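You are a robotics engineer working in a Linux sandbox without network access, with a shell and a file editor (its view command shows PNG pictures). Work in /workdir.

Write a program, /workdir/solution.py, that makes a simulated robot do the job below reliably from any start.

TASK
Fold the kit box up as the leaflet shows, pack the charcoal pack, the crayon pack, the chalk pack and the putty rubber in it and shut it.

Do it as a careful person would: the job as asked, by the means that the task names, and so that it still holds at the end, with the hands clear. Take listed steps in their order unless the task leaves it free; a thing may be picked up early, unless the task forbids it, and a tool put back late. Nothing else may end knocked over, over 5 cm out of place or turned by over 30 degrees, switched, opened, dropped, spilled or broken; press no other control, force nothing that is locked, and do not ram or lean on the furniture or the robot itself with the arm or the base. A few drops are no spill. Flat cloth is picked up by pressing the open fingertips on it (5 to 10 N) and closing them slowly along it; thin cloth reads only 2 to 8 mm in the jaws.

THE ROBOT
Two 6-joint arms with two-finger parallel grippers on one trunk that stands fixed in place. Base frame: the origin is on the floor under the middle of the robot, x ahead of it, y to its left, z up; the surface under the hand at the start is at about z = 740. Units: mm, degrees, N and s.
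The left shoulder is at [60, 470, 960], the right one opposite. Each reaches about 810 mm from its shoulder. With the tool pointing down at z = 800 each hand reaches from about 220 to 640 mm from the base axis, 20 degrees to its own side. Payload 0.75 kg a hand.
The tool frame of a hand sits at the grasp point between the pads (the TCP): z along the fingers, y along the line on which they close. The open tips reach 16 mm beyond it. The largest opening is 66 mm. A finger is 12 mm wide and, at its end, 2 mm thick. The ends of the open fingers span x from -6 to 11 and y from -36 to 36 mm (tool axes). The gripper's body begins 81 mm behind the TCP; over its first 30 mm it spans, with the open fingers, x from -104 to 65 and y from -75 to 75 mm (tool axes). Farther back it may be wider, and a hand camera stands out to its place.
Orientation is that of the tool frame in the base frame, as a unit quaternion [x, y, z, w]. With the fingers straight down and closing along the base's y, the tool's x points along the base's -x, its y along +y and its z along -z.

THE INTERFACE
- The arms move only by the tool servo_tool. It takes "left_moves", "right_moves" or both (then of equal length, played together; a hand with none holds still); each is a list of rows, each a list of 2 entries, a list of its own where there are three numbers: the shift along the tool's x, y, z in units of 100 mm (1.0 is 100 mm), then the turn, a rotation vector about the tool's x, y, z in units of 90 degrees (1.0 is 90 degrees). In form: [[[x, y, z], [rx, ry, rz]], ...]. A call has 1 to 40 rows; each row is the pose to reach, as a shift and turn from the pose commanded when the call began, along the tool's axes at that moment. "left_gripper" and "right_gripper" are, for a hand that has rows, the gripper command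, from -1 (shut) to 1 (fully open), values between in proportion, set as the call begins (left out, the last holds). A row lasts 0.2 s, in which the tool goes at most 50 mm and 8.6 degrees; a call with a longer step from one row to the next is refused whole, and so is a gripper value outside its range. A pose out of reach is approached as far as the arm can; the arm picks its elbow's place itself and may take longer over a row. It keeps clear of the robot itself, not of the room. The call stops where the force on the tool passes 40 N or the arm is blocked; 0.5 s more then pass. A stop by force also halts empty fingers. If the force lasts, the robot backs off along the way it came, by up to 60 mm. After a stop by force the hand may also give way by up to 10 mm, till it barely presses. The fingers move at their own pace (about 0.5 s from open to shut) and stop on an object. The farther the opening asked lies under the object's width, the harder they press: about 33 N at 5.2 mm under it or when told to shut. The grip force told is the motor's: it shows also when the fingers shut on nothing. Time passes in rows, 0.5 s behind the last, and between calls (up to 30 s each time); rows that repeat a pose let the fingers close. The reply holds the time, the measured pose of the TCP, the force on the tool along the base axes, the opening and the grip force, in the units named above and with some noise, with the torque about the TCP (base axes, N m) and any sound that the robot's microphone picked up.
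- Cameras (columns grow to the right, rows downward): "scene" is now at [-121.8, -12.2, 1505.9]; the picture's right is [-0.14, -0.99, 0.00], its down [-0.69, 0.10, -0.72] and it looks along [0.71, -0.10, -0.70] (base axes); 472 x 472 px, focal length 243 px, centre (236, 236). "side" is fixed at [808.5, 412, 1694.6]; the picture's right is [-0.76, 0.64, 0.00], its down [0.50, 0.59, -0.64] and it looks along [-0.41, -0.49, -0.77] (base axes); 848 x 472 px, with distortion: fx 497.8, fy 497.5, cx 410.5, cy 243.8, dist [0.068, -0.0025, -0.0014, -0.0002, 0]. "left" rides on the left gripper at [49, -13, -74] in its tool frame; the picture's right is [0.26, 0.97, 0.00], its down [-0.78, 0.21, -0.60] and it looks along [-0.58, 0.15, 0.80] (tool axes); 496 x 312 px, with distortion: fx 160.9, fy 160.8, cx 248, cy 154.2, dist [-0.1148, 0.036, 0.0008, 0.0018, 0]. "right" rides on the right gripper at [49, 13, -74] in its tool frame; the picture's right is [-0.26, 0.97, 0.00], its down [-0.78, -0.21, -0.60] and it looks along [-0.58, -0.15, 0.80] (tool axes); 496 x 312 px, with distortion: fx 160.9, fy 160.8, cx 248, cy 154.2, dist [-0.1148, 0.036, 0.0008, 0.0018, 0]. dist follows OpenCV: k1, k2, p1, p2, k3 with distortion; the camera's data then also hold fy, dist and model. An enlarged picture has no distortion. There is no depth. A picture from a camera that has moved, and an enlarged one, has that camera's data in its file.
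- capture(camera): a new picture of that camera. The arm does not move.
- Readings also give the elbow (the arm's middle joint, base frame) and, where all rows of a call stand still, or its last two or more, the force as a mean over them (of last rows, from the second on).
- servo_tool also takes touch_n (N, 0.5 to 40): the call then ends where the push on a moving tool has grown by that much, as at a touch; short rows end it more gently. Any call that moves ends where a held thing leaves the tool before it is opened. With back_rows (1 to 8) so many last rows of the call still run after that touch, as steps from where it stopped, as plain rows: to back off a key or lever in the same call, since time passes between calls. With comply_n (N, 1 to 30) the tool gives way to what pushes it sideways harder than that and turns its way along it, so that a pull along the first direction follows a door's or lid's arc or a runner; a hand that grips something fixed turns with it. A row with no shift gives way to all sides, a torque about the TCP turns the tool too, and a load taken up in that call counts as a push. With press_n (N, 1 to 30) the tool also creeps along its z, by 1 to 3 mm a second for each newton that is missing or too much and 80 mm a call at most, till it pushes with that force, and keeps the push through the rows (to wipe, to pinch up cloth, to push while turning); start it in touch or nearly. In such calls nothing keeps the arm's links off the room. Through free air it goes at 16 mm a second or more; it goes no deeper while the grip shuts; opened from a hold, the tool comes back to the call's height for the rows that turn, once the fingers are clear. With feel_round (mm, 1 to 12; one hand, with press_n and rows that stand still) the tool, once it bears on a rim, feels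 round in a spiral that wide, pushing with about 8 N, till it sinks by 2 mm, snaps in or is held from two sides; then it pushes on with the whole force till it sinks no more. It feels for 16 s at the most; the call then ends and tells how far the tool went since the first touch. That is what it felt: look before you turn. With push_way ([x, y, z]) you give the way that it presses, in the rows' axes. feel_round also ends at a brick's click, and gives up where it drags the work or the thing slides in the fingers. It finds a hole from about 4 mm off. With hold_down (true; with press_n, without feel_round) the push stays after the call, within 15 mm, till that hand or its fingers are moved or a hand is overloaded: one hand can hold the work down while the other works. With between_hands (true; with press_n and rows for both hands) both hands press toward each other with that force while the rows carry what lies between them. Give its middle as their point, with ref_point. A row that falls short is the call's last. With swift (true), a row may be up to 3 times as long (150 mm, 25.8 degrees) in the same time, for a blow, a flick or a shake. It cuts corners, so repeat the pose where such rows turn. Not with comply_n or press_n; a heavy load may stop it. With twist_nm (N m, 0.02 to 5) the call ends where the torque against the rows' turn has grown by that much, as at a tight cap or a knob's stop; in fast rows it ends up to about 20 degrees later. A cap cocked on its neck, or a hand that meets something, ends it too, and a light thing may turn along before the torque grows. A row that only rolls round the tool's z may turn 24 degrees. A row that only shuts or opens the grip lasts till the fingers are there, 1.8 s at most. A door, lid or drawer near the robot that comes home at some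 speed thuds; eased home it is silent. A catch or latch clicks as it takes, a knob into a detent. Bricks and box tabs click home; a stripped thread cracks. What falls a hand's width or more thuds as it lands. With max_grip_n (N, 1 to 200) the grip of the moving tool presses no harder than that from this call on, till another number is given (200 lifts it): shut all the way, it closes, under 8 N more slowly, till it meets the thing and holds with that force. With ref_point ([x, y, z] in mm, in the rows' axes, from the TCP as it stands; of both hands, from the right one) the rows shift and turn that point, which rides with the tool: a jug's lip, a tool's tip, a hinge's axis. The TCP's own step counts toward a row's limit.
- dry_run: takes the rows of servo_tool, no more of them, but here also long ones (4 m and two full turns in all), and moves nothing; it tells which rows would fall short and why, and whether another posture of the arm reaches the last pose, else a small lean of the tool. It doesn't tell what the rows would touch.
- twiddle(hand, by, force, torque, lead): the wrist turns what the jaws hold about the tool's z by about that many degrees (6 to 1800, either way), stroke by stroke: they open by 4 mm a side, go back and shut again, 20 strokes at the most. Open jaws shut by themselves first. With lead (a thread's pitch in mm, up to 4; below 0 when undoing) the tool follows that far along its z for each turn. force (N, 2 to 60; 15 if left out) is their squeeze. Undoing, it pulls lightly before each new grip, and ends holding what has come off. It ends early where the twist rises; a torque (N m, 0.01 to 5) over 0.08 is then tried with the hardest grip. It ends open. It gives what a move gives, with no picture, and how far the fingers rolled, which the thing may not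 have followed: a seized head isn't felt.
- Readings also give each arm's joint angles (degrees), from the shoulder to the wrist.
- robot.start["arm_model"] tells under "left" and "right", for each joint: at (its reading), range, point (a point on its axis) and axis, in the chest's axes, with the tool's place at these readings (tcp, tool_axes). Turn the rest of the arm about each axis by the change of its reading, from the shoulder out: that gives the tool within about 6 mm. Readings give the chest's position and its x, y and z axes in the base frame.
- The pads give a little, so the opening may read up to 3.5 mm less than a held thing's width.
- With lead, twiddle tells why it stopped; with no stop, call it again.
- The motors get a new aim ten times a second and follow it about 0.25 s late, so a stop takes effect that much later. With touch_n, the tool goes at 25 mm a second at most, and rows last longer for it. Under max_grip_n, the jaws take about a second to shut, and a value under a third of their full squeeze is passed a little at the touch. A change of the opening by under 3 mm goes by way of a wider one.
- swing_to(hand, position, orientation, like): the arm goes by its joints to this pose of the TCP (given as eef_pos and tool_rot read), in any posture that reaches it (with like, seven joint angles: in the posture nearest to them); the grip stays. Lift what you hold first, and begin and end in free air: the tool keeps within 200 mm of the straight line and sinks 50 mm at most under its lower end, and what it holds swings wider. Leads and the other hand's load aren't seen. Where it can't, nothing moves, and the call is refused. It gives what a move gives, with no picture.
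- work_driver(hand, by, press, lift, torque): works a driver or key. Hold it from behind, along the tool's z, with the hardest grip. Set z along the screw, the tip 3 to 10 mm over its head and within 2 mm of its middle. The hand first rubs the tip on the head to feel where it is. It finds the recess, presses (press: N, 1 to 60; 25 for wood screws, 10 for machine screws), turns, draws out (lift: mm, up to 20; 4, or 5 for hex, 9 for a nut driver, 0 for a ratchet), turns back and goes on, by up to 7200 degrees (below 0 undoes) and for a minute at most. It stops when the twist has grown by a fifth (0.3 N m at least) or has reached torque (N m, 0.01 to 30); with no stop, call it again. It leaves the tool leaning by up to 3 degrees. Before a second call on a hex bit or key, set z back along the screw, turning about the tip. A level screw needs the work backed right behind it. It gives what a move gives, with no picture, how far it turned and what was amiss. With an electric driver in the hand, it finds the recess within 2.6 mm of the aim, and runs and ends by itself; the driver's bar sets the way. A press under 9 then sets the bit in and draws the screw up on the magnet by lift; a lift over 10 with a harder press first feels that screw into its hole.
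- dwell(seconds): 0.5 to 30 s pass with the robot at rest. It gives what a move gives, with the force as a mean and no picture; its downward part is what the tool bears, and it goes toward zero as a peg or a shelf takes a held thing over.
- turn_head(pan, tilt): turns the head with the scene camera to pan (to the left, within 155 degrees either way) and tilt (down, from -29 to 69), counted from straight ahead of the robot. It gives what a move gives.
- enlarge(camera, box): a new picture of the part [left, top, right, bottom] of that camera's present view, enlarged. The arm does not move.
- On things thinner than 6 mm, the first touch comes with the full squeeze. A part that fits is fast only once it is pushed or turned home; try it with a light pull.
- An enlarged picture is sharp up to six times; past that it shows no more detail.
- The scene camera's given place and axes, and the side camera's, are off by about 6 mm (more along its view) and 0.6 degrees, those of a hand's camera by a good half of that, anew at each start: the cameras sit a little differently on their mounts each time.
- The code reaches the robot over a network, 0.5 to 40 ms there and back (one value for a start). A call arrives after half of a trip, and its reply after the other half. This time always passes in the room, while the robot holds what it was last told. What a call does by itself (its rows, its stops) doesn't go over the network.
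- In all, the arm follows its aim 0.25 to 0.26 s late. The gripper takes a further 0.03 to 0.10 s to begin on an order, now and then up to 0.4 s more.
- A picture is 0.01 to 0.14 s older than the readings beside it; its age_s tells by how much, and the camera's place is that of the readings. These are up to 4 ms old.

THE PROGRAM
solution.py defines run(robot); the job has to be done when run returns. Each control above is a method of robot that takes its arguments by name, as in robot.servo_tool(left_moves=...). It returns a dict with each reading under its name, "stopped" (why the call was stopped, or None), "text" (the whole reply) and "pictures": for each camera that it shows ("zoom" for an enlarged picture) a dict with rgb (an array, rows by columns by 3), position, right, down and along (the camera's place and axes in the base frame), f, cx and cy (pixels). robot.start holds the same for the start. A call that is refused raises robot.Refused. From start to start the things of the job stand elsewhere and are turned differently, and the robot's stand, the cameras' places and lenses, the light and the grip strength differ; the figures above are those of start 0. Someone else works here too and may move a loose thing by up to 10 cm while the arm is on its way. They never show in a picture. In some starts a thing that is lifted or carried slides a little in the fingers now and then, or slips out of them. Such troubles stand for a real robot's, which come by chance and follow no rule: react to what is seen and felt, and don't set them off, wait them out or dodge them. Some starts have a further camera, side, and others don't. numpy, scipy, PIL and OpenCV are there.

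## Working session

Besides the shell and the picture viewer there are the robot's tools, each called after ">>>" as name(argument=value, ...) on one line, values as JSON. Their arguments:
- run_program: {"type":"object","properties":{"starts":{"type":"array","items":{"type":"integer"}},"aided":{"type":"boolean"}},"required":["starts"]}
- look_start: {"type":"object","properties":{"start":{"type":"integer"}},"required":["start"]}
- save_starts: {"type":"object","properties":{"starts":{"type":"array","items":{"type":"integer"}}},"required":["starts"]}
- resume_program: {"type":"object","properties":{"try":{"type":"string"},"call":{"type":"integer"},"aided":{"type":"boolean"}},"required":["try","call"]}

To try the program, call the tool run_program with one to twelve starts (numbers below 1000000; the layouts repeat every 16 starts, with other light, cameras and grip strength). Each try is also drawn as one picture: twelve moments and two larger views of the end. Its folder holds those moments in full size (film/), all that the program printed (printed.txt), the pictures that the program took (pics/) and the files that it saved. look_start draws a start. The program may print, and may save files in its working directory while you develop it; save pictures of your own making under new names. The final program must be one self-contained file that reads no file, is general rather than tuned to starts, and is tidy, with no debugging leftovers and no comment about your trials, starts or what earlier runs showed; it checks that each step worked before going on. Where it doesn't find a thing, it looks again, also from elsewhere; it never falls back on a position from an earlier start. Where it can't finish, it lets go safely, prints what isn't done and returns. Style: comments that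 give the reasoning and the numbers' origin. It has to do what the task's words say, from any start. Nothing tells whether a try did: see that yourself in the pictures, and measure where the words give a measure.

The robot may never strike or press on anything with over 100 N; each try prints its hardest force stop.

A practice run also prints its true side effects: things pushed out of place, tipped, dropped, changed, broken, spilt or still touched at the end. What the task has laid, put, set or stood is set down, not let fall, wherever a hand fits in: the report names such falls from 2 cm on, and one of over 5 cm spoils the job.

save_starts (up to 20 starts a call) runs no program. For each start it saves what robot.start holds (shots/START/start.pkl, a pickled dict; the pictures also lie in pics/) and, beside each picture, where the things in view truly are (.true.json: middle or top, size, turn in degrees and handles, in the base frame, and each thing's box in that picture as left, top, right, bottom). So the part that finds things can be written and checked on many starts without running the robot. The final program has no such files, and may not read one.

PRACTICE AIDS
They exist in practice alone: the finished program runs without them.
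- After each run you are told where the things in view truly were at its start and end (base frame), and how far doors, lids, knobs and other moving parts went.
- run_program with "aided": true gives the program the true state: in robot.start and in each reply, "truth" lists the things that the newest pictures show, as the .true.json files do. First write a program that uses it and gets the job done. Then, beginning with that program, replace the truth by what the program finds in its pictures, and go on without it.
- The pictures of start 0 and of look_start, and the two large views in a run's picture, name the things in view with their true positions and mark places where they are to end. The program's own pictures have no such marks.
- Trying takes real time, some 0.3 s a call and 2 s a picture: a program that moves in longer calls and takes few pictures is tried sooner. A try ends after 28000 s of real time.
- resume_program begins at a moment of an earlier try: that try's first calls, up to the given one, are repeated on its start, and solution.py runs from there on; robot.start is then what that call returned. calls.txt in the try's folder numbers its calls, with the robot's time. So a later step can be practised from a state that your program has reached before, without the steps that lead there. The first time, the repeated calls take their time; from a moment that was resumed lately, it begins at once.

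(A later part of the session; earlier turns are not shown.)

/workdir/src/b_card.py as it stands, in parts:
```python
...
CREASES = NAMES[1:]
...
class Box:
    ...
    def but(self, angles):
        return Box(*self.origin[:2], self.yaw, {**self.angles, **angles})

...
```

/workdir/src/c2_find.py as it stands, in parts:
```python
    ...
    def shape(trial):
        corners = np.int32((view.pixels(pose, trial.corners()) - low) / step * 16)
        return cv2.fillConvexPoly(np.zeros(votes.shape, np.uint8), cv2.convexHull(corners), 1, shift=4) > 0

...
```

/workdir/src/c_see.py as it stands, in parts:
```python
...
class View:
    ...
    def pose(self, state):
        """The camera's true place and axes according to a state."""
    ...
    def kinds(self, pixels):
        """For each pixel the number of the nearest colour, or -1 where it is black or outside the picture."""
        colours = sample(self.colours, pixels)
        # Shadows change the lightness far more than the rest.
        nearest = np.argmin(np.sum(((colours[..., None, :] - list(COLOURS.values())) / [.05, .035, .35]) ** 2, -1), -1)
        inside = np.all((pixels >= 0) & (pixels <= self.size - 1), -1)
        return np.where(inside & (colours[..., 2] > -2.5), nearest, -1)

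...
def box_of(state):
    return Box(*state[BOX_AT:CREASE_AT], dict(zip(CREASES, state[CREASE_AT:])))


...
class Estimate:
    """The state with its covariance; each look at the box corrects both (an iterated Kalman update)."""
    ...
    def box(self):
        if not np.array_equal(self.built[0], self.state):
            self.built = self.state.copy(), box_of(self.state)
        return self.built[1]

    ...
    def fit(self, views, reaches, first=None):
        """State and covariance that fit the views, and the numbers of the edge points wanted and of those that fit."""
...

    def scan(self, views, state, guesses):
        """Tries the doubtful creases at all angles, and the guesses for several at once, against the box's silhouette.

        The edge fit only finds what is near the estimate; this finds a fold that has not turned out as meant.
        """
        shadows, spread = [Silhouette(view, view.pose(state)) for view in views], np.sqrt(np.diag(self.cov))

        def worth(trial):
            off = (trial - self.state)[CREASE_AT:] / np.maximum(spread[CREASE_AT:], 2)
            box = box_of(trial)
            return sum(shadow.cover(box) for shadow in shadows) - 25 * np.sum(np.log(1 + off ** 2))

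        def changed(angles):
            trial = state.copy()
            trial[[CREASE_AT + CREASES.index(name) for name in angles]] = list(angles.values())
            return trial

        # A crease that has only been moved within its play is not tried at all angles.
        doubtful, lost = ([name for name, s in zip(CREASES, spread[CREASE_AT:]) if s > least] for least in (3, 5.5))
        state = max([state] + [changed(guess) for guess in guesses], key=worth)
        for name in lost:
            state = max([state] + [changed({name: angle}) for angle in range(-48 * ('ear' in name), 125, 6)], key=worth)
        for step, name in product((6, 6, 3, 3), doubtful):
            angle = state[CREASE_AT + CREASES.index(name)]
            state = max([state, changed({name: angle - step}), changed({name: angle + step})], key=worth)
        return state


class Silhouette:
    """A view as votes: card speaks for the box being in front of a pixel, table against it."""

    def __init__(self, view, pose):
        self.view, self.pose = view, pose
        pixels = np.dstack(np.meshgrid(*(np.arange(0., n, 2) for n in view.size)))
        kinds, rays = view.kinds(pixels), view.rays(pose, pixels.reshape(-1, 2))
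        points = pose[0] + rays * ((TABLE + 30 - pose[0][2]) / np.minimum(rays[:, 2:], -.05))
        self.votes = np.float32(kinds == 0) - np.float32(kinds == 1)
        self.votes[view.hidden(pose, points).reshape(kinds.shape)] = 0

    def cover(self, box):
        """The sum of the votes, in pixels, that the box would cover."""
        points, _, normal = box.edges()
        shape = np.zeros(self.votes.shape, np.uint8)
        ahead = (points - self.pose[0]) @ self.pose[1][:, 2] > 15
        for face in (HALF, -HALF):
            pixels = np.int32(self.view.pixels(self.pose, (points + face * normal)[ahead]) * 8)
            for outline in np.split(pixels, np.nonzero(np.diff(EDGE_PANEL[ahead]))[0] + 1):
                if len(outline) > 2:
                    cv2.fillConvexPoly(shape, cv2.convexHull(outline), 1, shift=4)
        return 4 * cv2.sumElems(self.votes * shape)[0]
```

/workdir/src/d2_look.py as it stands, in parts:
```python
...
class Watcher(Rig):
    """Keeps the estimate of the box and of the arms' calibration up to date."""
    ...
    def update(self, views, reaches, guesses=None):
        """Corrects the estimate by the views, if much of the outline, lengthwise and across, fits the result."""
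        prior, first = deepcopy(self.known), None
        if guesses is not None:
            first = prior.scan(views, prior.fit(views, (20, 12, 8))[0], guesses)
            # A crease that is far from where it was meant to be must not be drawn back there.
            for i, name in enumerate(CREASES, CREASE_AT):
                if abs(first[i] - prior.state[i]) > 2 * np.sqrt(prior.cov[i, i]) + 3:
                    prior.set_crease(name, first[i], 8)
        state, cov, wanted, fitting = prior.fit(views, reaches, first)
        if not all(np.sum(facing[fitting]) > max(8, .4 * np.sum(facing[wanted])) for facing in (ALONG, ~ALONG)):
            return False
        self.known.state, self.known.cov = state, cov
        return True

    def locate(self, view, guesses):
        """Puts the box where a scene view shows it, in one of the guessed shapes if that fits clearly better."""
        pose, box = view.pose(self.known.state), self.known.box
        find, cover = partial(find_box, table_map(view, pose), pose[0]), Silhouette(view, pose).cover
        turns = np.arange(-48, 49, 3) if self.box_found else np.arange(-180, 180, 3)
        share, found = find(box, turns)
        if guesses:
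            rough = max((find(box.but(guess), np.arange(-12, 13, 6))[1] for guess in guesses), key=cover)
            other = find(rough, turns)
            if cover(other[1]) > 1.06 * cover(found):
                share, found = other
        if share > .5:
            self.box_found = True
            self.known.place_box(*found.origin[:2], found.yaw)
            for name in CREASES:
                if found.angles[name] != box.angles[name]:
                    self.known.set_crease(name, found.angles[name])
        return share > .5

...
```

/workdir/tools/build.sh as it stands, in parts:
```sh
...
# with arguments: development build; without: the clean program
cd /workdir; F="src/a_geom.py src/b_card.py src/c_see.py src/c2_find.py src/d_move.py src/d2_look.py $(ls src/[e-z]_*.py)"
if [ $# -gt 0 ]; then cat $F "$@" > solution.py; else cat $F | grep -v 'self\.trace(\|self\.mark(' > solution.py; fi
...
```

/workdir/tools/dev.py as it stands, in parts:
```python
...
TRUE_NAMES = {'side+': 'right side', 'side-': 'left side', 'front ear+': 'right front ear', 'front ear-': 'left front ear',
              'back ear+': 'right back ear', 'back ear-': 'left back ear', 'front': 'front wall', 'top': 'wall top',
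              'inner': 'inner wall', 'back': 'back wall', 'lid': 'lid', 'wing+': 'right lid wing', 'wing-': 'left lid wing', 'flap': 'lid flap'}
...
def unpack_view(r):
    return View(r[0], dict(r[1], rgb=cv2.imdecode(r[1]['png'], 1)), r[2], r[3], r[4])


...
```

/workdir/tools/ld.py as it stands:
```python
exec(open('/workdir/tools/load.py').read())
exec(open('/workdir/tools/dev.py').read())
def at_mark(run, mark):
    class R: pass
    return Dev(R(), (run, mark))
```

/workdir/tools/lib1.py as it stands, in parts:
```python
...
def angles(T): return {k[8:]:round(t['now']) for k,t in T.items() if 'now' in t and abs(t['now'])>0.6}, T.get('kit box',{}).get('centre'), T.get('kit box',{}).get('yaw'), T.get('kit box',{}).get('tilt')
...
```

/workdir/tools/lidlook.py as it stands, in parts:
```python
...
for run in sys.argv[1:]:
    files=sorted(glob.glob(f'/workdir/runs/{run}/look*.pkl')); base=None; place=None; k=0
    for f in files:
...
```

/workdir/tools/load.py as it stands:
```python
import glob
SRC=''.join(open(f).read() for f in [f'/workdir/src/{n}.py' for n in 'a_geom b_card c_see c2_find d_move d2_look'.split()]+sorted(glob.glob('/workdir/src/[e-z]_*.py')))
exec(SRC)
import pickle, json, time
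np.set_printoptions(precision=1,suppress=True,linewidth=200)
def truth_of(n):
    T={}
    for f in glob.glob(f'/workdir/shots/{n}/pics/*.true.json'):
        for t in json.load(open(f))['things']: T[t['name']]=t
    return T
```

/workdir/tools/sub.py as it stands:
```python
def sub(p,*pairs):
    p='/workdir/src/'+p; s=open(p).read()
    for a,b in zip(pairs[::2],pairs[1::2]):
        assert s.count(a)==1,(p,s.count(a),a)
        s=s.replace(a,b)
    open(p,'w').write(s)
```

View /workdir/pics/m.png

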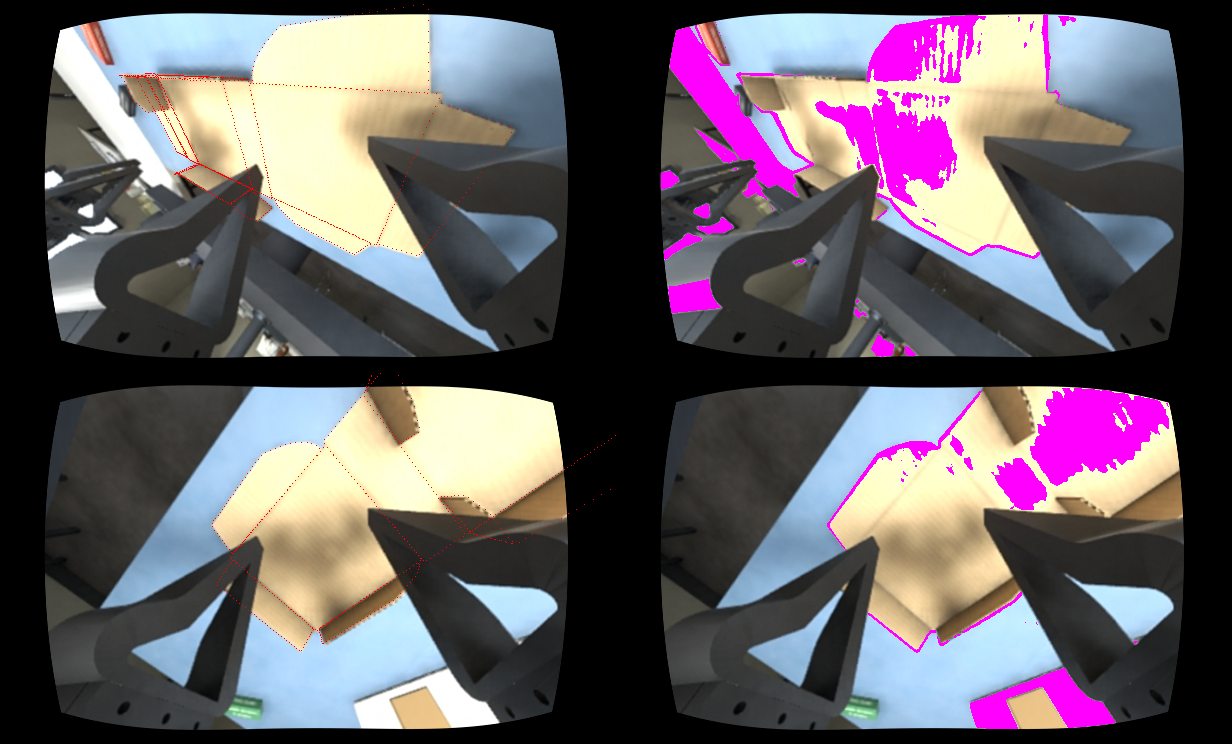

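```bash
cd /workdir; cat src/c2_find.py; grep -n "leaflet" src/*.py | grep -v c2_find
```

```text
# ---------------------------------------------------------------------------------------------------- finding
CELL = 4.                                            # mm per cell of the table's map
MAP_X, MAP_Y = np.arange(60, 900, CELL), np.arange(-800, 800, CELL)


def table_map(view, pose, height=0.):
    """The kinds of colour that a view shows, laid on a plane at this height over the table; -1 where unseen."""
    spots = np.dstack([*np.meshgrid(MAP_X, MAP_Y, indexing='ij'), np.full((len(MAP_X), len(MAP_Y)), TABLE + height)])
    kinds = view.kinds(view.pixels(pose, spots))
    return np.where(view.hidden(pose, spots.reshape(-1, 3)).reshape(kinds.shape), -1, kinds)


def on_map(polygons, half):
    """A square patch of map, with the polygons (in mm from its middle) filled in."""
    shape = np.zeros((2 * half + 1,) * 2, np.uint8)
    for polygon in polygons:
        cv2.fillPoly(shape, [np.int32(np.round((polygon[:, 1::-1] / CELL + half) * 16))], 1, shift=4)
    return shape


def matches(votes, shape):
    """For each cell of the map, the sum of the votes under the shape when it is put there."""
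    return cv2.matchTemplate(cv2.copyMakeBorder(np.float32(votes), *[len(shape) // 2] * 4, cv2.BORDER_CONSTANT),
                             np.float32(shape), cv2.TM_CCORR)


def peak(score):
    i, j = np.unravel_index(np.argmax(score), score.shape)
    return score[i, j], MAP_X[i], MAP_Y[j]


def find_box(kinds, eye, box, turns):
    """The share covered, and the box where its shadow, as cast from the camera, best covers the card on a map."""
    found = []
    for yaw in box.yaw + turns:
        trial = Box(*box.origin[:2], yaw, box.angles)
        rays = [np.array([trial.on(name, *corner) for corner in PANELS[name][3]]) - eye for name in NAMES]
        shape = on_map([eye + ray * (TABLE - eye[2]) / ray[:, 2:] - trial.origin for ray in rays], int(430 / CELL))
        # Card counts inside the shape, table in a band round it.
        score = matches(1. * (kinds == 0) - (kinds == 1), 2. * shape - cv2.dilate(shape, np.ones((15, 15))))
        found.append((*peak(score / shape.sum()), yaw))
    share, *place = max(found)
    return share, Box(*place, box.angles)


def find_table(view, pose):
    """x of the table's near edge (the plate's, if that hides it), and y of its right and left edges."""
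    kinds = table_map(view, pose)
    rows = (kinds == 1)[(MAP_X > 290) & (MAP_X < 480)]
    right, left = np.median(MAP_Y[rows.argmax(1)]), np.median(MAP_Y[::-1][rows[:, ::-1].argmax(1)])
    columns = kinds[:, (MAP_Y > right + 30) & (MAP_Y < left - 30)]
    first, first_seen = (columns == 1).argmax(0), (columns >= 0).argmax(0)
    near = MAP_X[int(np.percentile(first, 25))] if np.percentile(first - first_seen, 25) > 1 else PLATE[0]
    return near, right, left


def find_leaflet(view, pose):
    """Middle of the leaflet's foot and the way into it: the near border of the pale patch behind the work."""
    pale = (table_map(view, pose) == KINDS.index('paper')) & (MAP_X > 480)[:, None] & (np.abs(MAP_Y) < 480)
    pale = cv2.morphologyEx(np.uint8(pale), cv2.MORPH_OPEN, np.ones((5, 5)))
    pale = cv2.morphologyEx(pale, cv2.MORPH_CLOSE, np.ones((9, 9)))
    near = np.where(pale.any(0), MAP_X[pale.argmax(0)], np.inf)
    columns = np.nonzero(near < 780)[0]
    best = np.zeros(0, int)
    for a, b in product(columns[::4], repeat=2):
        if 80 < MAP_Y[b] - MAP_Y[a] < 420 and abs(near[b] - near[a]) < .5 * (MAP_Y[b] - MAP_Y[a]):
            off = near[columns] - near[a] - (near[b] - near[a]) * (columns - a) / (b - a)
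            if np.sum(np.abs(off) < 7) > len(best) and np.mean(off < -15) < .1:
                best = columns[np.abs(off) < 7]
    if len(best) < 150 / CELL:
        return None
    slope, x = np.polyfit(MAP_Y[best], near[best], 1)
    y = np.mean(np.percentile(MAP_Y[best], [3, 97]))
    return np.array([x + slope * y, y, TABLE]), unit([1, -slope, 0])


def pack_votes(kinds, name):
    """A pack's colour speaks for it, other things against it.  White may be its print, and black the robot."""
    neutral = [-1, KINDS.index('paper'), KINDS.index('charcoal pack')]
    return np.where(kinds == KINDS.index(name), 1., np.where(np.isin(kinds, neutral), 0., -1.))


def find_pack(kinds, name, table):
    """Where on a map (9 mm over the table) a patch of the pack's colour and size lies amid table or card."""
    kinds = np.where((MAP_X > table[0] + 4)[:, None] & (MAP_Y > table[1] + 4) & (MAP_Y < table[2] - 4), kinds, -1)
    found, ground = [], 1. * np.isin(kinds, (0, 1)) - (kinds > 1)
    for yaw in range(0, 180, 10):
        shape = on_map([Pack(name, (0, 0, 0), yaw).corners()[[0, 2, 6, 4]]], 24)
        ring = cv2.dilate(shape, np.ones((11, 11))) - cv2.dilate(shape, np.ones((7, 7)))
        score = matches(pack_votes(kinds, name), shape) / shape.sum()
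        found.append((*peak(np.minimum(score, matches(ground, ring) / ring.sum() + .3) + .1 * score), yaw))
    score, x, y, yaw = max(found)
    return Pack(name, (x, y, TABLE), yaw) if score > .2 else None


def fit_pack(view, pose, pack, box):
    """The pack moved so that its silhouette best covers its colour in a view; None if that is not seen near it."""
    around = np.array(list(product((-35., 35.), (-35., 35.), [0])))
    reach = view.pixels(pose, pack.corners()[:, None] + around).reshape(-1, 2)
    low, high = np.clip(reach.min(0), 0, view.size - 2), np.clip(reach.max(0), 2, view.size)
    step = max(high - low) / 200
    pixels = np.dstack(np.meshgrid(*(np.arange(a, b + step, step) for a, b in zip(low, high))))
    votes, rays = pack_votes(view.kinds(pixels), pack.name), view.rays(pose, pixels.reshape(-1, 2))
    depth = (pack.origin[2] + pack.size[2] / 2 - pose[0][2]) / np.minimum(rays[:, 2], -.05)
    unseen = (view.hidden(pose, pose[0] + rays * depth[:, None]) | (box.first_hit(pose[0], rays) < depth - 10)
              ).reshape(votes.shape)
    if 'charcoal' in pack.name:          # the table in the hand's shadow is as dark, but bluer
        votes[sample(view.colours, pixels)[..., 0] < -.27] = -1
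    votes[unseen] = 0

    def shape(trial):
        corners = np.int32((view.pixels(pose, trial.corners()) - low) / step * 16)
        return cv2.fillConvexPoly(np.zeros(votes.shape, np.uint8), cv2.convexHull(corners), 1, shift=4) > 0

    def best_of(offsets):
        """The mean of the best offsets (along, across, turn): where part of it is hidden, several are as good."""
        trials = [Pack(pack.name, pack.origin + pack.axes @ [a, b, 0], pack.yaw + c) for a, b, c in offsets]
        score = np.array([votes[shape(trial)].sum() for trial in trials])
        a, b, c = np.mean(np.array(offsets)[score >= score.max() - .003 * abs(score.max())], 0)
        return Pack(pack.name, pack.origin + pack.axes @ [a, b, 0], pack.yaw + c)

    pack = best_of(list(product(range(-24, 25, 8), range(-24, 25, 8), [0])))
    pack = best_of([(0, 0, c) for c in range(-90, 90, 6)])
    for size in (4, 4, 2, 2, 1, 1):
        pack = best_of(size * np.array(list(product((-1, 0, 1), repeat=3))))
    inside = shape(pack)
    seen = inside & ~unseen
    ring = cv2.dilate(np.uint8(inside), np.ones((25, 25))) > cv2.dilate(np.uint8(inside), np.ones((7, 7)))
    spilt = np.sum(votes[ring] > 0)
    good = seen.sum() > .4 * inside.sum() > 0 and votes[seen].mean() > .4 and spilt < .2 * inside.sum()
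    return pack if good else None
src/a_geom.py:3:The order is the leaflet's: sides, ears, the double front wall, the lid's wings and flap; then the packs and the lid.
src/d2_look.py:110:                self.table, self.leaflet = find_table(view, pose), find_leaflet(view, pose) or self.leaflet
src/d_move.py:107:        self.leaflet = None              # a point of its foot, and the way from there into it
src/d_move.py:172:        """Least gap from a hand to the table, the robot's plate, the leaflet and what else it is not to touch."""
src/d_move.py:185:        return min(*gaps, self.leaflet_gap(spheres))
src/d_move.py:187:    def leaflet_gap(self, spheres):
src/d_move.py:188:        """The leaflet is 420 mm wide and 300 mm high, and leans back by about a quarter of its height."""
src/d_move.py:189:        if self.leaflet is None:
src/d_move.py:191:        foot, into = self.leaflet
src/h_packs.py:154:            if (abs(y) > 280 and corners[:, 0].min() > max(near + 15, 225) and self.leaflet_gap(spheres) > 45
src/i_job.py:22:    """Looks at the box, takes the step that is due by the leaflet, and looks again."""
src/i_job.py:192:        """Places for the box between the arms and clear of the leaflet, those with most room for both arms first."""
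src/i_job.py:197:            if self.leaflet_gap((place.edges()[0], 0)) > 11 and x - 130 > self.table[0]:
```

```bash
cd /workdir; export OMP_NUM_THREADS=1 OPENBLAS_NUM_THREADS=1; cp -r src old/src_0930; python - <<'E'
exec(open('/workdir/tools/sub.py').read())
sub('src/c_see.py','''    """A view as votes: card speaks for the box being in front of a pixel, table against it."""''','''    """A view as votes: card speaks for the box being in front of a pixel, table and leaflet against it."""''',
'''        self.votes = np.float32(kinds == 0) - np.float32(kinds == 1)
''','''        red, _, blue = cv2.split(np.float32(view.rgb[::2, ::2]))
        overexposed_card = (red > 240) & (red - blue > 20)       # as pale as paper, but yellow
        self.votes = np.float32(kinds == 0) - np.float32((kinds == 1) | (kinds == 2) & ~overexposed_card)
''')
E
cat tools/sub.py | head -20; cat > /tmp/l452.py <<'E'
exec(open('/workdir/tools/ld.py').read())
ims=[]
for run,n,cam in (('079_start452',253,'right'),('079_start452',723,'right'),('080_start463',941,'scene'),('080_start463',941,'left')):
    d=pickle.load(open(f'/workdir/runs/{run}/look{n:04d}.pkl','rb'))
    for r in d['views']:
        v=unpack_view(r)
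        if v.camera!=cam: continue
        s=Silhouette(v,v.pose(d['after']))
        im=np.hstack([v.rgb[::2,::2],np.dstack([np.uint8(s.votes*127+128)]*3)])
        ims.append(cv2.resize(im,(900,int(900*im.shape[0]/im.shape[1]))))
cv2.imwrite('/workdir/pics/m.png',np.vstack(ims)[...,::-1])
st=d['after'].copy(); views=[unpack_view(r) for r in d['views']]
sh=[Silhouette(v,v.pose(st)) for v in views]
for back,lid in ((88,34),(88,63),(88,78),(89,91),(88,93)):
    b=box_of(st).but(dict(back=back,lid=lid)); print(back,lid,[s.cover(b) for s in sh])
E
python /tmp/l452.py
```

```text
def sub(p,*pairs):
    p='/workdir/src/'+p; s=open(p).read()
    for a,b in zip(pairs[::2],pairs[1::2]):
        assert s.count(a)==1,(p,s.count(a),a)
        s=s.replace(a,b)
    open(p,'w').write(s)
88 34 [123932.0, 39100.0, 18320.0]
88 63 [126056.0, 30292.0, 16504.0]
88 78 [122552.0, 34868.0, 17552.0]
89 91 [121068.0, 37696.0, 20404.0]
88 93 [120856.0, 37656.0, 20400.0]Traceback (most recent call last):
  File "<stdin>", line 2, in <module>
  File "<string>", line 2, in sub
FileNotFoundError: [Errno 2] No such file or directory: '/workdir/src/src/c_see.py'
```

View /workdir/pics/m.png

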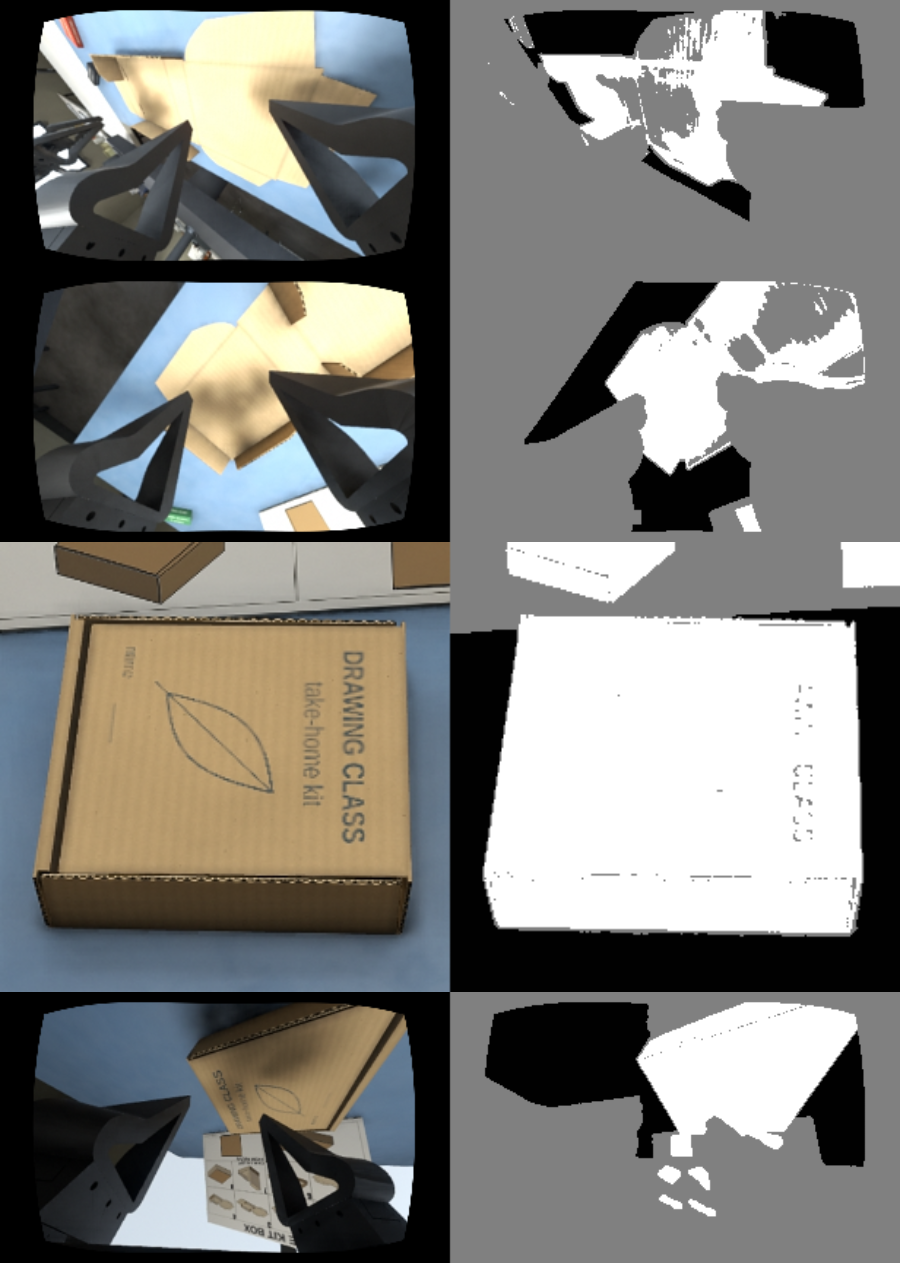

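```bash
cd /workdir; export OMP_NUM_THREADS=1 OPENBLAS_NUM_THREADS=1; python - <<'E'
exec(open('/workdir/tools/sub.py').read())
sub('c_see.py','''    """A view as votes: card speaks for the box being in front of a pixel, table against it."""''','''    """A view as votes: card speaks for the box being in front of a pixel, table and leaflet against it."""''',
'''        self.votes = np.float32(kinds == 0) - np.float32(kinds == 1)
''','''        red, _, blue = cv2.split(np.float32(view.rgb[::2, ::2]))
        overexposed_card = (red > 240) & (red - blue > 20)       # as pale as paper, but yellow
        self.votes = np.float32(kinds == 0) - np.float32((kinds == 1) | (kinds == 2) & ~overexposed_card)
''')
E
python /tmp/l452.py
```

```text
88 34 [109488.0, 36276.0, 13768.0]
88 63 [115232.0, 27544.0, 14188.0]
88 78 [116692.0, 33676.0, 16608.0]
89 91 [120548.0, 37572.0, 20176.0]
88 93 [120336.0, 37528.0, 20172.0]
```

View /workdir/pics/m.png

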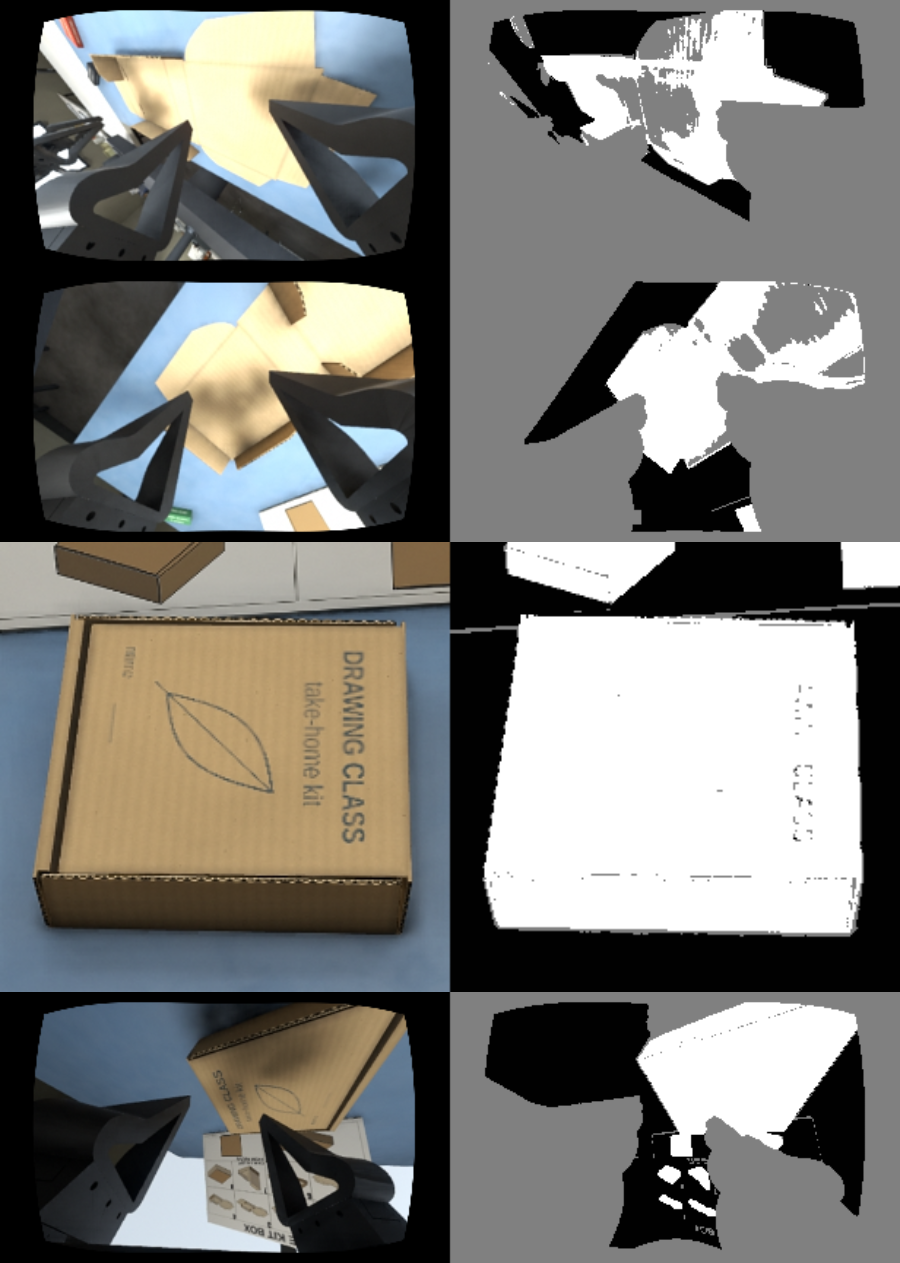

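```bash
cd /workdir; export OMP_NUM_THREADS=1 OPENBLAS_NUM_THREADS=1; cat > tools/relook.py <<'E'
# re-run recorded updates with the present code; print where the result differs from the recorded one
exec(open('/workdir/tools/ld.py').read())
import glob,sys
cv2.setNumThreads(1)
for run in sys.argv[1:]:
    n=0
    for f in sorted(glob.glob(run+'/look*.pkl')):
        d=pickle.load(open(f,'rb'))
        if d['guesses'] is None: continue
        views=[unpack_view(v) for v in d['views']]
        w=Watcher.__new__(Watcher); w.known=Estimate(); w.known.state,w.known.cov=d['state'].copy(),d['cov'].copy()
        ok=w.update(views,d['reaches'],d['guesses']); n+=1
        a,b=box_of(d['after']).angles,w.known.box.angles; T=d['truth']
        out=''
        for c in CREASES:
            if abs(a[c]-b[c])>2:
                t=T.get('kit box '+TRUE_NAMES[c],{})
                out+=f" | {c} old {a[c]:.0f} new {b[c]:.0f} true {t.get('now',np.nan):.0f}{'' if t.get('n',0)>=d['first']-2 else '?'}"
        if out or ok!=d['ok']: print(run[-12:],d['n'],d['ok'],ok,out,flush=True)
    print(run[-12:],n,'looks',flush=True)
E
(python tools/relook.py runs/080_* > /tmp/rl80.txt 2>&1 &); timeout 570 python tools/relook.py runs/079_* > /tmp/rl79.txt 2>&1; cat /tmp/rl79.txt /tmp/rl80.txt
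```

```text
079_start449 40 looks
079_start450 468 True True  | front old 42 new 48 true 45 | top old 60 new 25 true 49 | inner old 17 new 46 true 27
079_start450 34 looks
079_start451 242 True True  | side- old 69 new 87 true 70 | front ear- old -0 new 42 true -0
079_start451 368 True True  | front ear- old 1 new 42 true 2
079_start451 897 True True  | wing- old 99 new 101 true 88
079_start451 40 looks
079_start452 873 True True  | wing+ old 97 new 108 true 96
079_start452 48 looks
079_start453 32 looks
079_start454 261 True True  | side- old 38 new 87 true 86 | front ear- old 94 new 87 true 86
079_start454 563 True True  | top old 62 new 97 true 50 | inner old 117 new 85 true 27
079_start454 582 True True  | top old 53 new 49 true 50 | inner old 23 new 27 true 27
079_start454 41 looks
079_start455 41 looks
079_start456 722 True True  | wing+ old 41 new 21 true 40
079_start456 36 looks
079_start457 604 True True  | top old 69 new 73 true 79 | inner old 120 new 116 true 100
079_start457 37 looks
079_start458 34 looks
079_start459 903 True True  | back ear+ old 89 new 84 true 90
079_start459 35 looks
079_start460 32 looks
080_start461 35 looks
080_start462 31 looks
080_start463 243 True True  | side- old 91 new 95 true 98
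080_start463 617 True True  | wing- old 36 new 34 true 37
080_start463 941 True True  | lid old 34 new 87 true 93
080_start463 977 True True  | lid old 55 new 86 true 93
080_start463 1013 True True  | lid old 34 new 89 true 90
080_start463 41 looks
080_start464 486 True True  | inner old 115 new 105 true 99
080_start464 34 looks
080_start465 39 looks
080_start466 34 looks
080_start467 33 looks
080_start468 38 looks
080_start473 35 looks
080_start474 39 looks
080_start475 732 True True  | back ear+ old 89 new 85 true 89
080_start475 29 looks
080_start476 35 looks
```

```bash
cd /workdir; export OMP_NUM_THREADS=1 OPENBLAS_NUM_THREADS=1; cat > /tmp/iso.py <<'E'
exec(open('/workdir/tools/ld.py').read())
New=Silhouette
class Old(New):
    def __init__(s,view,pose):
        super().__init__(view,pose)
        k=view.kinds(np.dstack(np.meshgrid(*(np.arange(0., n, 2) for n in view.size)))); s.votes[k==2]=0
ims=[]
for run,n in (('079_start450',468),('079_start451',242),('079_start451',368),('079_start452',873),('079_start454',261),('079_start454',563),('079_start456',722),('079_start459',903),('080_start475',732)):
    d=pickle.load(open(f'/workdir/runs/{run}/look{n:04d}.pkl','rb')); T=d['truth']
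    views=[unpack_view(v) for v in d['views']]; res=[]
    for Silhouette in (Old,New):
        w=Watcher.__new__(Watcher); w.known=Estimate(); w.known.state,w.known.cov=d['state'].copy(),d['cov'].copy()
        w.update(views,d['reaches'],d['guesses']); res.append(w.known.box.angles)
    print(run,n,[f"{c} prior {box_of(d['state']).angles[c]:.0f} rec {box_of(d['after']).angles[c]:.0f} old {res[0][c]:.0f} new {res[1][c]:.0f} true {T['kit box '+TRUE_NAMES[c]]['now']:.0f}" for c in CREASES if abs(res[0][c]-res[1][c])>2 or abs(res[1][c]-box_of(d['after']).angles[c])>2])
    if (run[-3:],n) in (('451',242),('456',722),('450',468)):
        row=[]
        for v in views[:3]:
            s=New(v,v.pose(d['after'])); im=np.vstack([v.rgb[::2,::2],np.dstack([np.uint8(s.votes*127+128)]*3)])
            row.append(cv2.resize(im,(int(560*im.shape[1]/im.shape[0]),560)))
        ims.append(cv2.resize(np.hstack(row),(1300,560)))
cv2.imwrite('/workdir/pics/m.png',np.vstack(ims)[...,::-1])
E
python /tmp/iso.py
```

```text
079_start450 468 ['front prior 50 rec 42 old 42 new 48 true 45', 'top prior 53 rec 60 old 60 new 25 true 49', 'inner prior 50 rec 17 old 17 new 46 true 27']
079_start451 242 ['side- prior 6 rec 69 old 69 new 87 true 70', 'front ear- prior 0 rec -0 old -0 new 42 true -0']
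079_start451 368 ['front ear- prior 0 rec 1 old 1 new 42 true 2']
079_start452 873 ['wing+ prior 98 rec 97 old 97 new 108 true 96']
079_start454 261 ['side- prior 97 rec 38 old 86 new 87 true 86', 'front ear- prior 87 rec 94 old 86 new 87 true 86']
079_start454 563 ['top prior 53 rec 62 old 62 new 97 true 50', 'inner prior 50 rec 117 old 117 new 85 true 27']
079_start456 722 ['wing+ prior 98 rec 41 old 41 new 21 true 40']
079_start459 903 ['back ear+ prior 90 rec 89 old 89 new 84 true 90']
080_start475 732 ['back ear+ prior 89 rec 89 old 89 new 85 true 89']
```

View /workdir/pics/m.png

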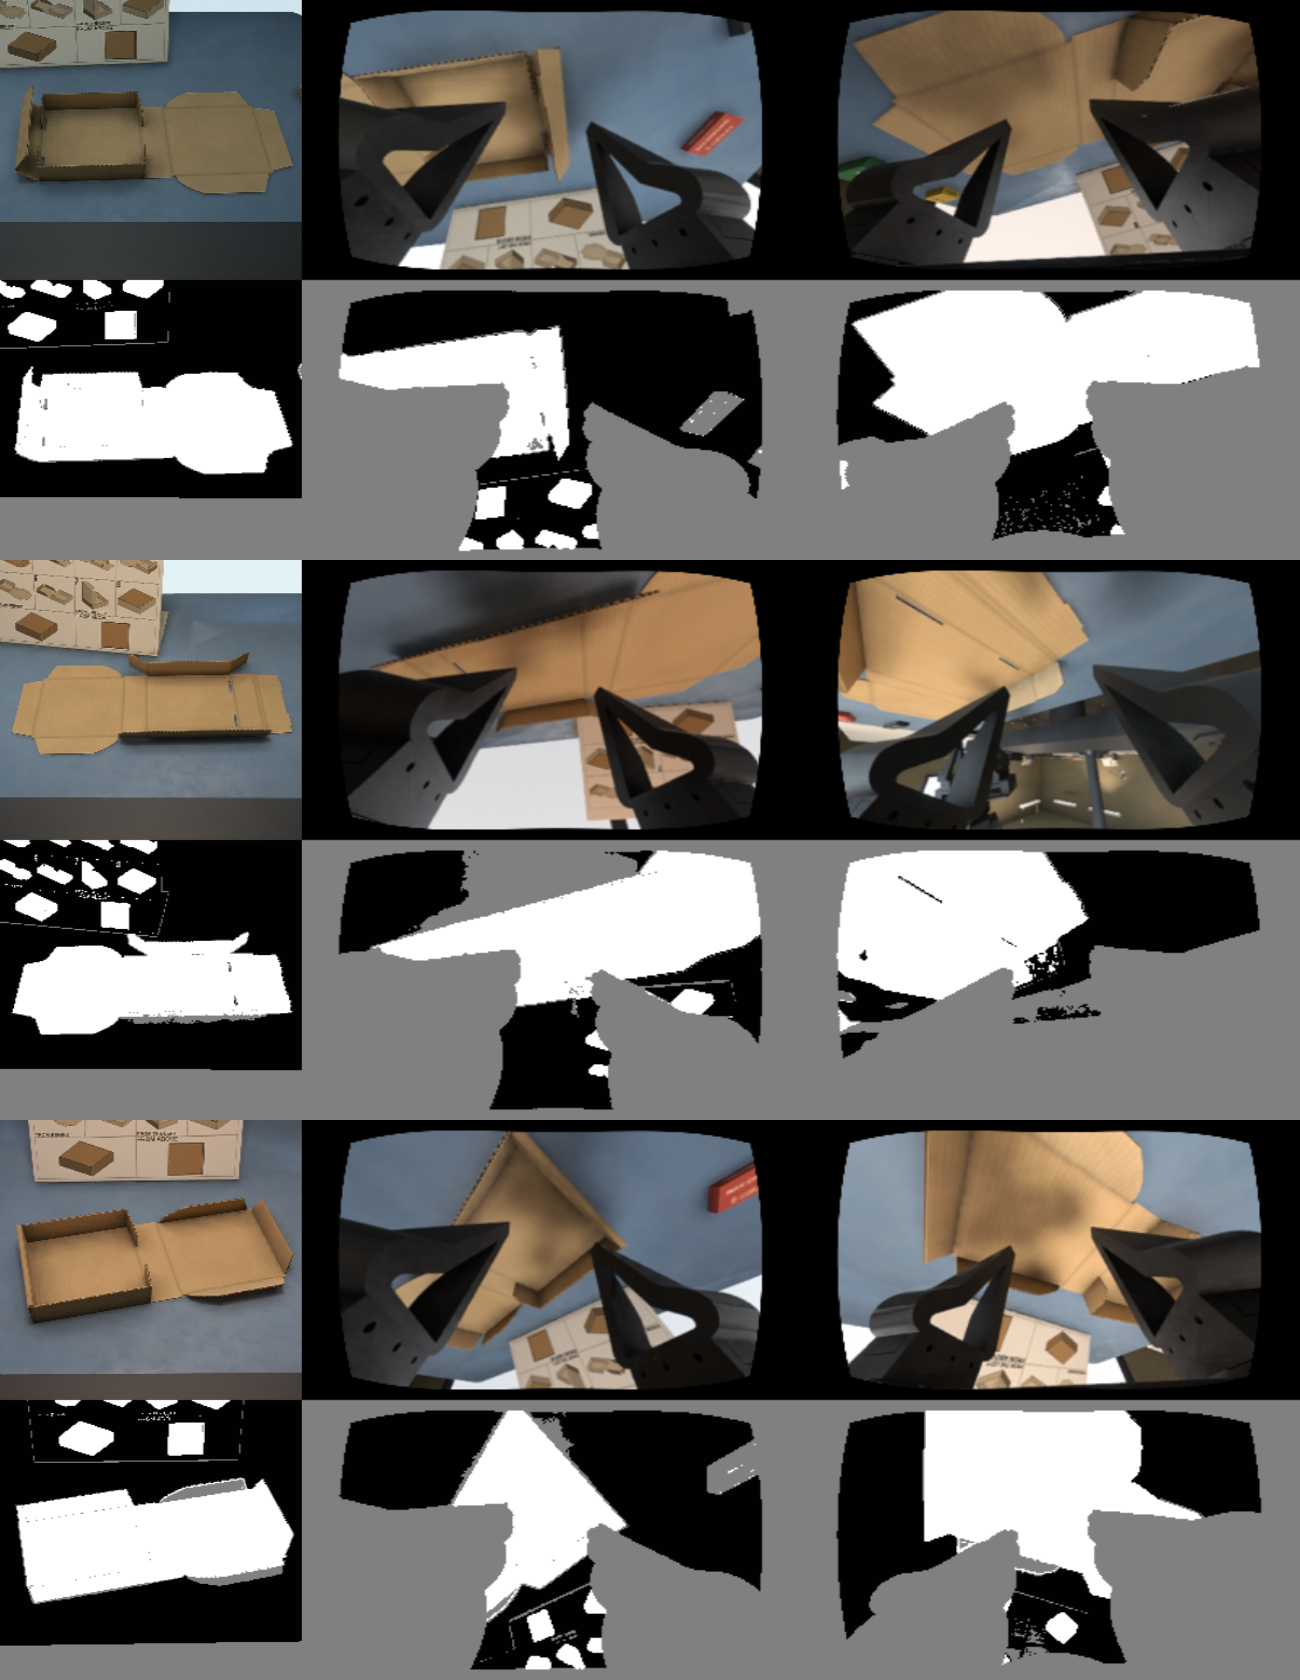

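```bash
cd /workdir; export OMP_NUM_THREADS=1 OPENBLAS_NUM_THREADS=1; cp old/src_0930/c_see.py src/c_see.py; python - <<'E'
exec(open('/workdir/tools/sub.py').read())
sub('c_see.py','''    """A view as votes: card speaks for the box being in front of a pixel, table against it."""

    def __init__(self, view, pose):''','''    """A view as votes: card speaks for the box being in front of a pixel, table and leaflet against it."""

    def __init__(self, view, pose, leaflet):''',
'''        self.votes = np.float32(kinds == 0) - np.float32(kinds == 1)
''','''        self.votes = np.float32(kinds == 0) - np.float32(kinds == 1)
        # The leaflet's drawings have the colour of card.  Its paper outweighs them; elsewhere that is card in a glare.
        if leaflet:
            self.votes[(kinds == 2) & ((points - leaflet[0]) @ leaflet[1] > 0).reshape(kinds.shape)] = -1
''',
'def scan(self, views, state, guesses):','def scan(self, views, state, guesses, leaflet):',
'''        shadows, spread = [Silhouette(view, view.pose(state)) for view in views], np.sqrt(np.diag(self.cov))
''','''        shadows, spread = [Silhouette(view, view.pose(state), leaflet) for view in views], np.sqrt(np.diag(self.cov))
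''')
sub('d2_look.py','prior.fit(views, (20, 12, 8))[0], guesses)','prior.fit(views, (20, 12, 8))[0], guesses, self.leaflet)',
'Silhouette(view, pose).cover','Silhouette(view, pose, self.leaflet).cover')
E
sed -i "s|    n=0\$|    n=0; M=pickle.load(open(run+'/marks.pkl','rb')); leaflet=pickle.loads(M[sorted(M)[2]])['leaflet']|; s|w=Watcher.__new__(Watcher); w.known|w=Watcher.__new__(Watcher); w.leaflet=leaflet; w.known|" tools/relook.py
sed -i "s|w=Watcher.__new__(Watcher); w.known|w=Watcher.__new__(Watcher); w.leaflet=leaflet; w.known|; s|base=None; place=None; k=0|base=None; place=None; k=0; M=pickle.load(open(f'/workdir/runs/{run}/marks.pkl','rb')); leaflet=pickle.loads(M[sorted(M)[2]])['leaflet']|" tools/lidlook.py
(python tools/relook.py runs/080_* > /tmp/rl80.txt 2>&1 &); timeout 570 python tools/relook.py runs/079_* > /tmp/rl79.txt 2>&1; grep -v looks /tmp/rl79.txt /tmp/rl80.txt; grep -c looks /tmp/rl79.txt /tmp/rl80.txt
```

```text
/tmp/rl79.txt:079_start451 897 True True  | wing- old 99 new 96 true 88
/tmp/rl79.txt:079_start454 261 True True  | side- old 38 new 86 true 86 | front ear- old 94 new 86 true 86
/tmp/rl79.txt:079_start454 582 True True  | top old 53 new 49 true 50 | inner old 23 new 27 true 27
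/tmp/rl80.txt:080_start463 243 True True  | side- old 91 new 95 true 98
/tmp/rl80.txt:080_start463 941 True True  | lid old 34 new 87 true 93
/tmp/rl80.txt:080_start463 977 True True  | lid old 55 new 86 true 93
/tmp/rl80.txt:080_start463 1013 True True  | lid old 34 new 89 true 90
/tmp/rl79.txt:12
/tmp/rl80.txt:12
```

```bash
cd /workdir; export OMP_NUM_THREADS=1 OPENBLAS_NUM_THREADS=1; cat > /tmp/fin.py <<'E'
exec(open('/workdir/tools/ld.py').read())
import glob,sys
for run in sorted(glob.glob('runs/080_*')+glob.glob('runs/079_*')+glob.glob('runs/078_*')):
    try: M=pickle.load(open(run+'/marks.pkl','rb')); leaflet=pickle.loads(M[sorted(M)[2]])['leaflet']
    except Exception: continue
    out=''
    for f in sorted(glob.glob(run+'/look*.pkl'))[-6:]:
        d=pickle.load(open(f,'rb')); T=d['truth']
        if not d['guesses'] or 'back' not in d['guesses'][0]: continue
        tb,tl=T['kit box back wall']['now'],T['kit box lid']['now']
        if tb<80 or tl<70: continue
        views=[unpack_view(v) for v in d['views']]
        w=Watcher.__new__(Watcher); w.leaflet=leaflet; w.known=Estimate(); w.known.state,w.known.cov=d['state'].copy(),d['cov'].copy()
        w.update(views,d['reaches'],d['guesses']); a=w.known.box.angles
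        out+=f" | {a['back']:.1f}+{a['lid']:.1f}={a['back']+a['lid']:.1f} true {tb:.1f}+{tl:.1f}={tb+tl:.1f}"
    print(run[-12:],out,flush=True)
E
python /tmp/fin.py
```

```text
078_start433 
078_start434  | 88.9+89.7=178.6 true 87.6+91.4=179.0
078_start435  | 88.5+90.0=178.5 true 87.5+91.2=178.7
078_start436 
078_start437 
078_start438 
078_start439 
078_start440 
078_start442 
078_start446 
078_start447 
078_start448 
079_start449  | 89.1+89.2=178.4 true 87.7+93.3=181.0
079_start450  | 88.9+89.1=178.0 true 87.6+92.3=179.9
079_start451  | 88.7+88.6=177.3 true 87.4+89.7=177.1
079_start452  | 87.1+79.5=166.6 true 86.5+80.2=166.7
079_start453  | 87.6+91.1=178.7 true 87.7+92.3=180.0
079_start454  | 87.5+90.7=178.2 true 87.5+90.6=178.1
079_start455  | 88.7+89.9=178.7 true 87.6+91.8=179.4
079_start456  | 88.3+89.5=177.8 true 87.5+90.2=177.7
079_start457  | 88.0+91.2=179.3 true 87.6+91.9=179.5
079_start458  | 87.8+90.7=178.5 true 87.6+91.4=179.0
079_start459  | 88.5+88.1=176.6 true 87.4+89.1=176.5
079_start460  | 87.9+91.0=178.9 true 87.7+92.4=180.1
080_start461  | 88.7+87.9=176.6 true 87.4+89.1=176.5 | 88.7+89.6=178.4 true 87.5+90.7=178.2
080_start462  | 87.2+90.9=178.1 true 87.5+90.3=177.8 | 87.2+90.5=177.8 true 87.7+92.9=180.6
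080_start463  | 88.5+87.8=176.4 true 87.6+90.8=178.4 | 88.5+86.8=175.3 true 87.7+93.2=180.9 | 89.0+85.9=174.9 true 87.7+93.3=181.0 | 87.9+89.1=177.0 true 87.5+90.0=177.5
080_start464  | 90.8+85.8=176.6 true 90.1+91.3=181.4 | 91.0+88.4=179.3 true 90.0+91.7=181.7
080_start465  | 88.0+90.4=178.4 true 87.7+93.5=181.2 | 88.2+90.2=178.4 true 87.8+93.9=181.7
080_start466  | 88.7+89.9=178.7 true 87.6+91.3=178.9 | 88.9+88.9=177.8 true 87.8+93.8=181.6
080_start467  | 88.7+89.7=178.4 true 87.5+90.8=178.3 | 88.9+88.8=177.7 true 88.2+93.1=181.3
080_start468  | 88.5+90.7=179.1 true 87.6+91.9=179.5 | 88.7+89.2=177.8 true 87.7+93.6=181.3
080_start473  | 90.7+88.2=178.8 true 90.0+90.9=180.9 | 90.9+87.9=178.8 true 90.0+91.5=181.5
080_start474  | 89.0+89.6=178.6 true 87.7+92.5=180.2 | 89.0+89.6=178.7 true 87.8+93.5=181.3
080_start475  | 87.8+89.9=177.7 true 87.5+90.7=178.2 | 88.0+91.1=179.1 true 88.2+93.4=181.6
080_start476  | 87.8+90.4=178.2 true 87.5+90.7=178.2 | 87.7+90.9=178.5 true 87.7+93.6=181.3
```

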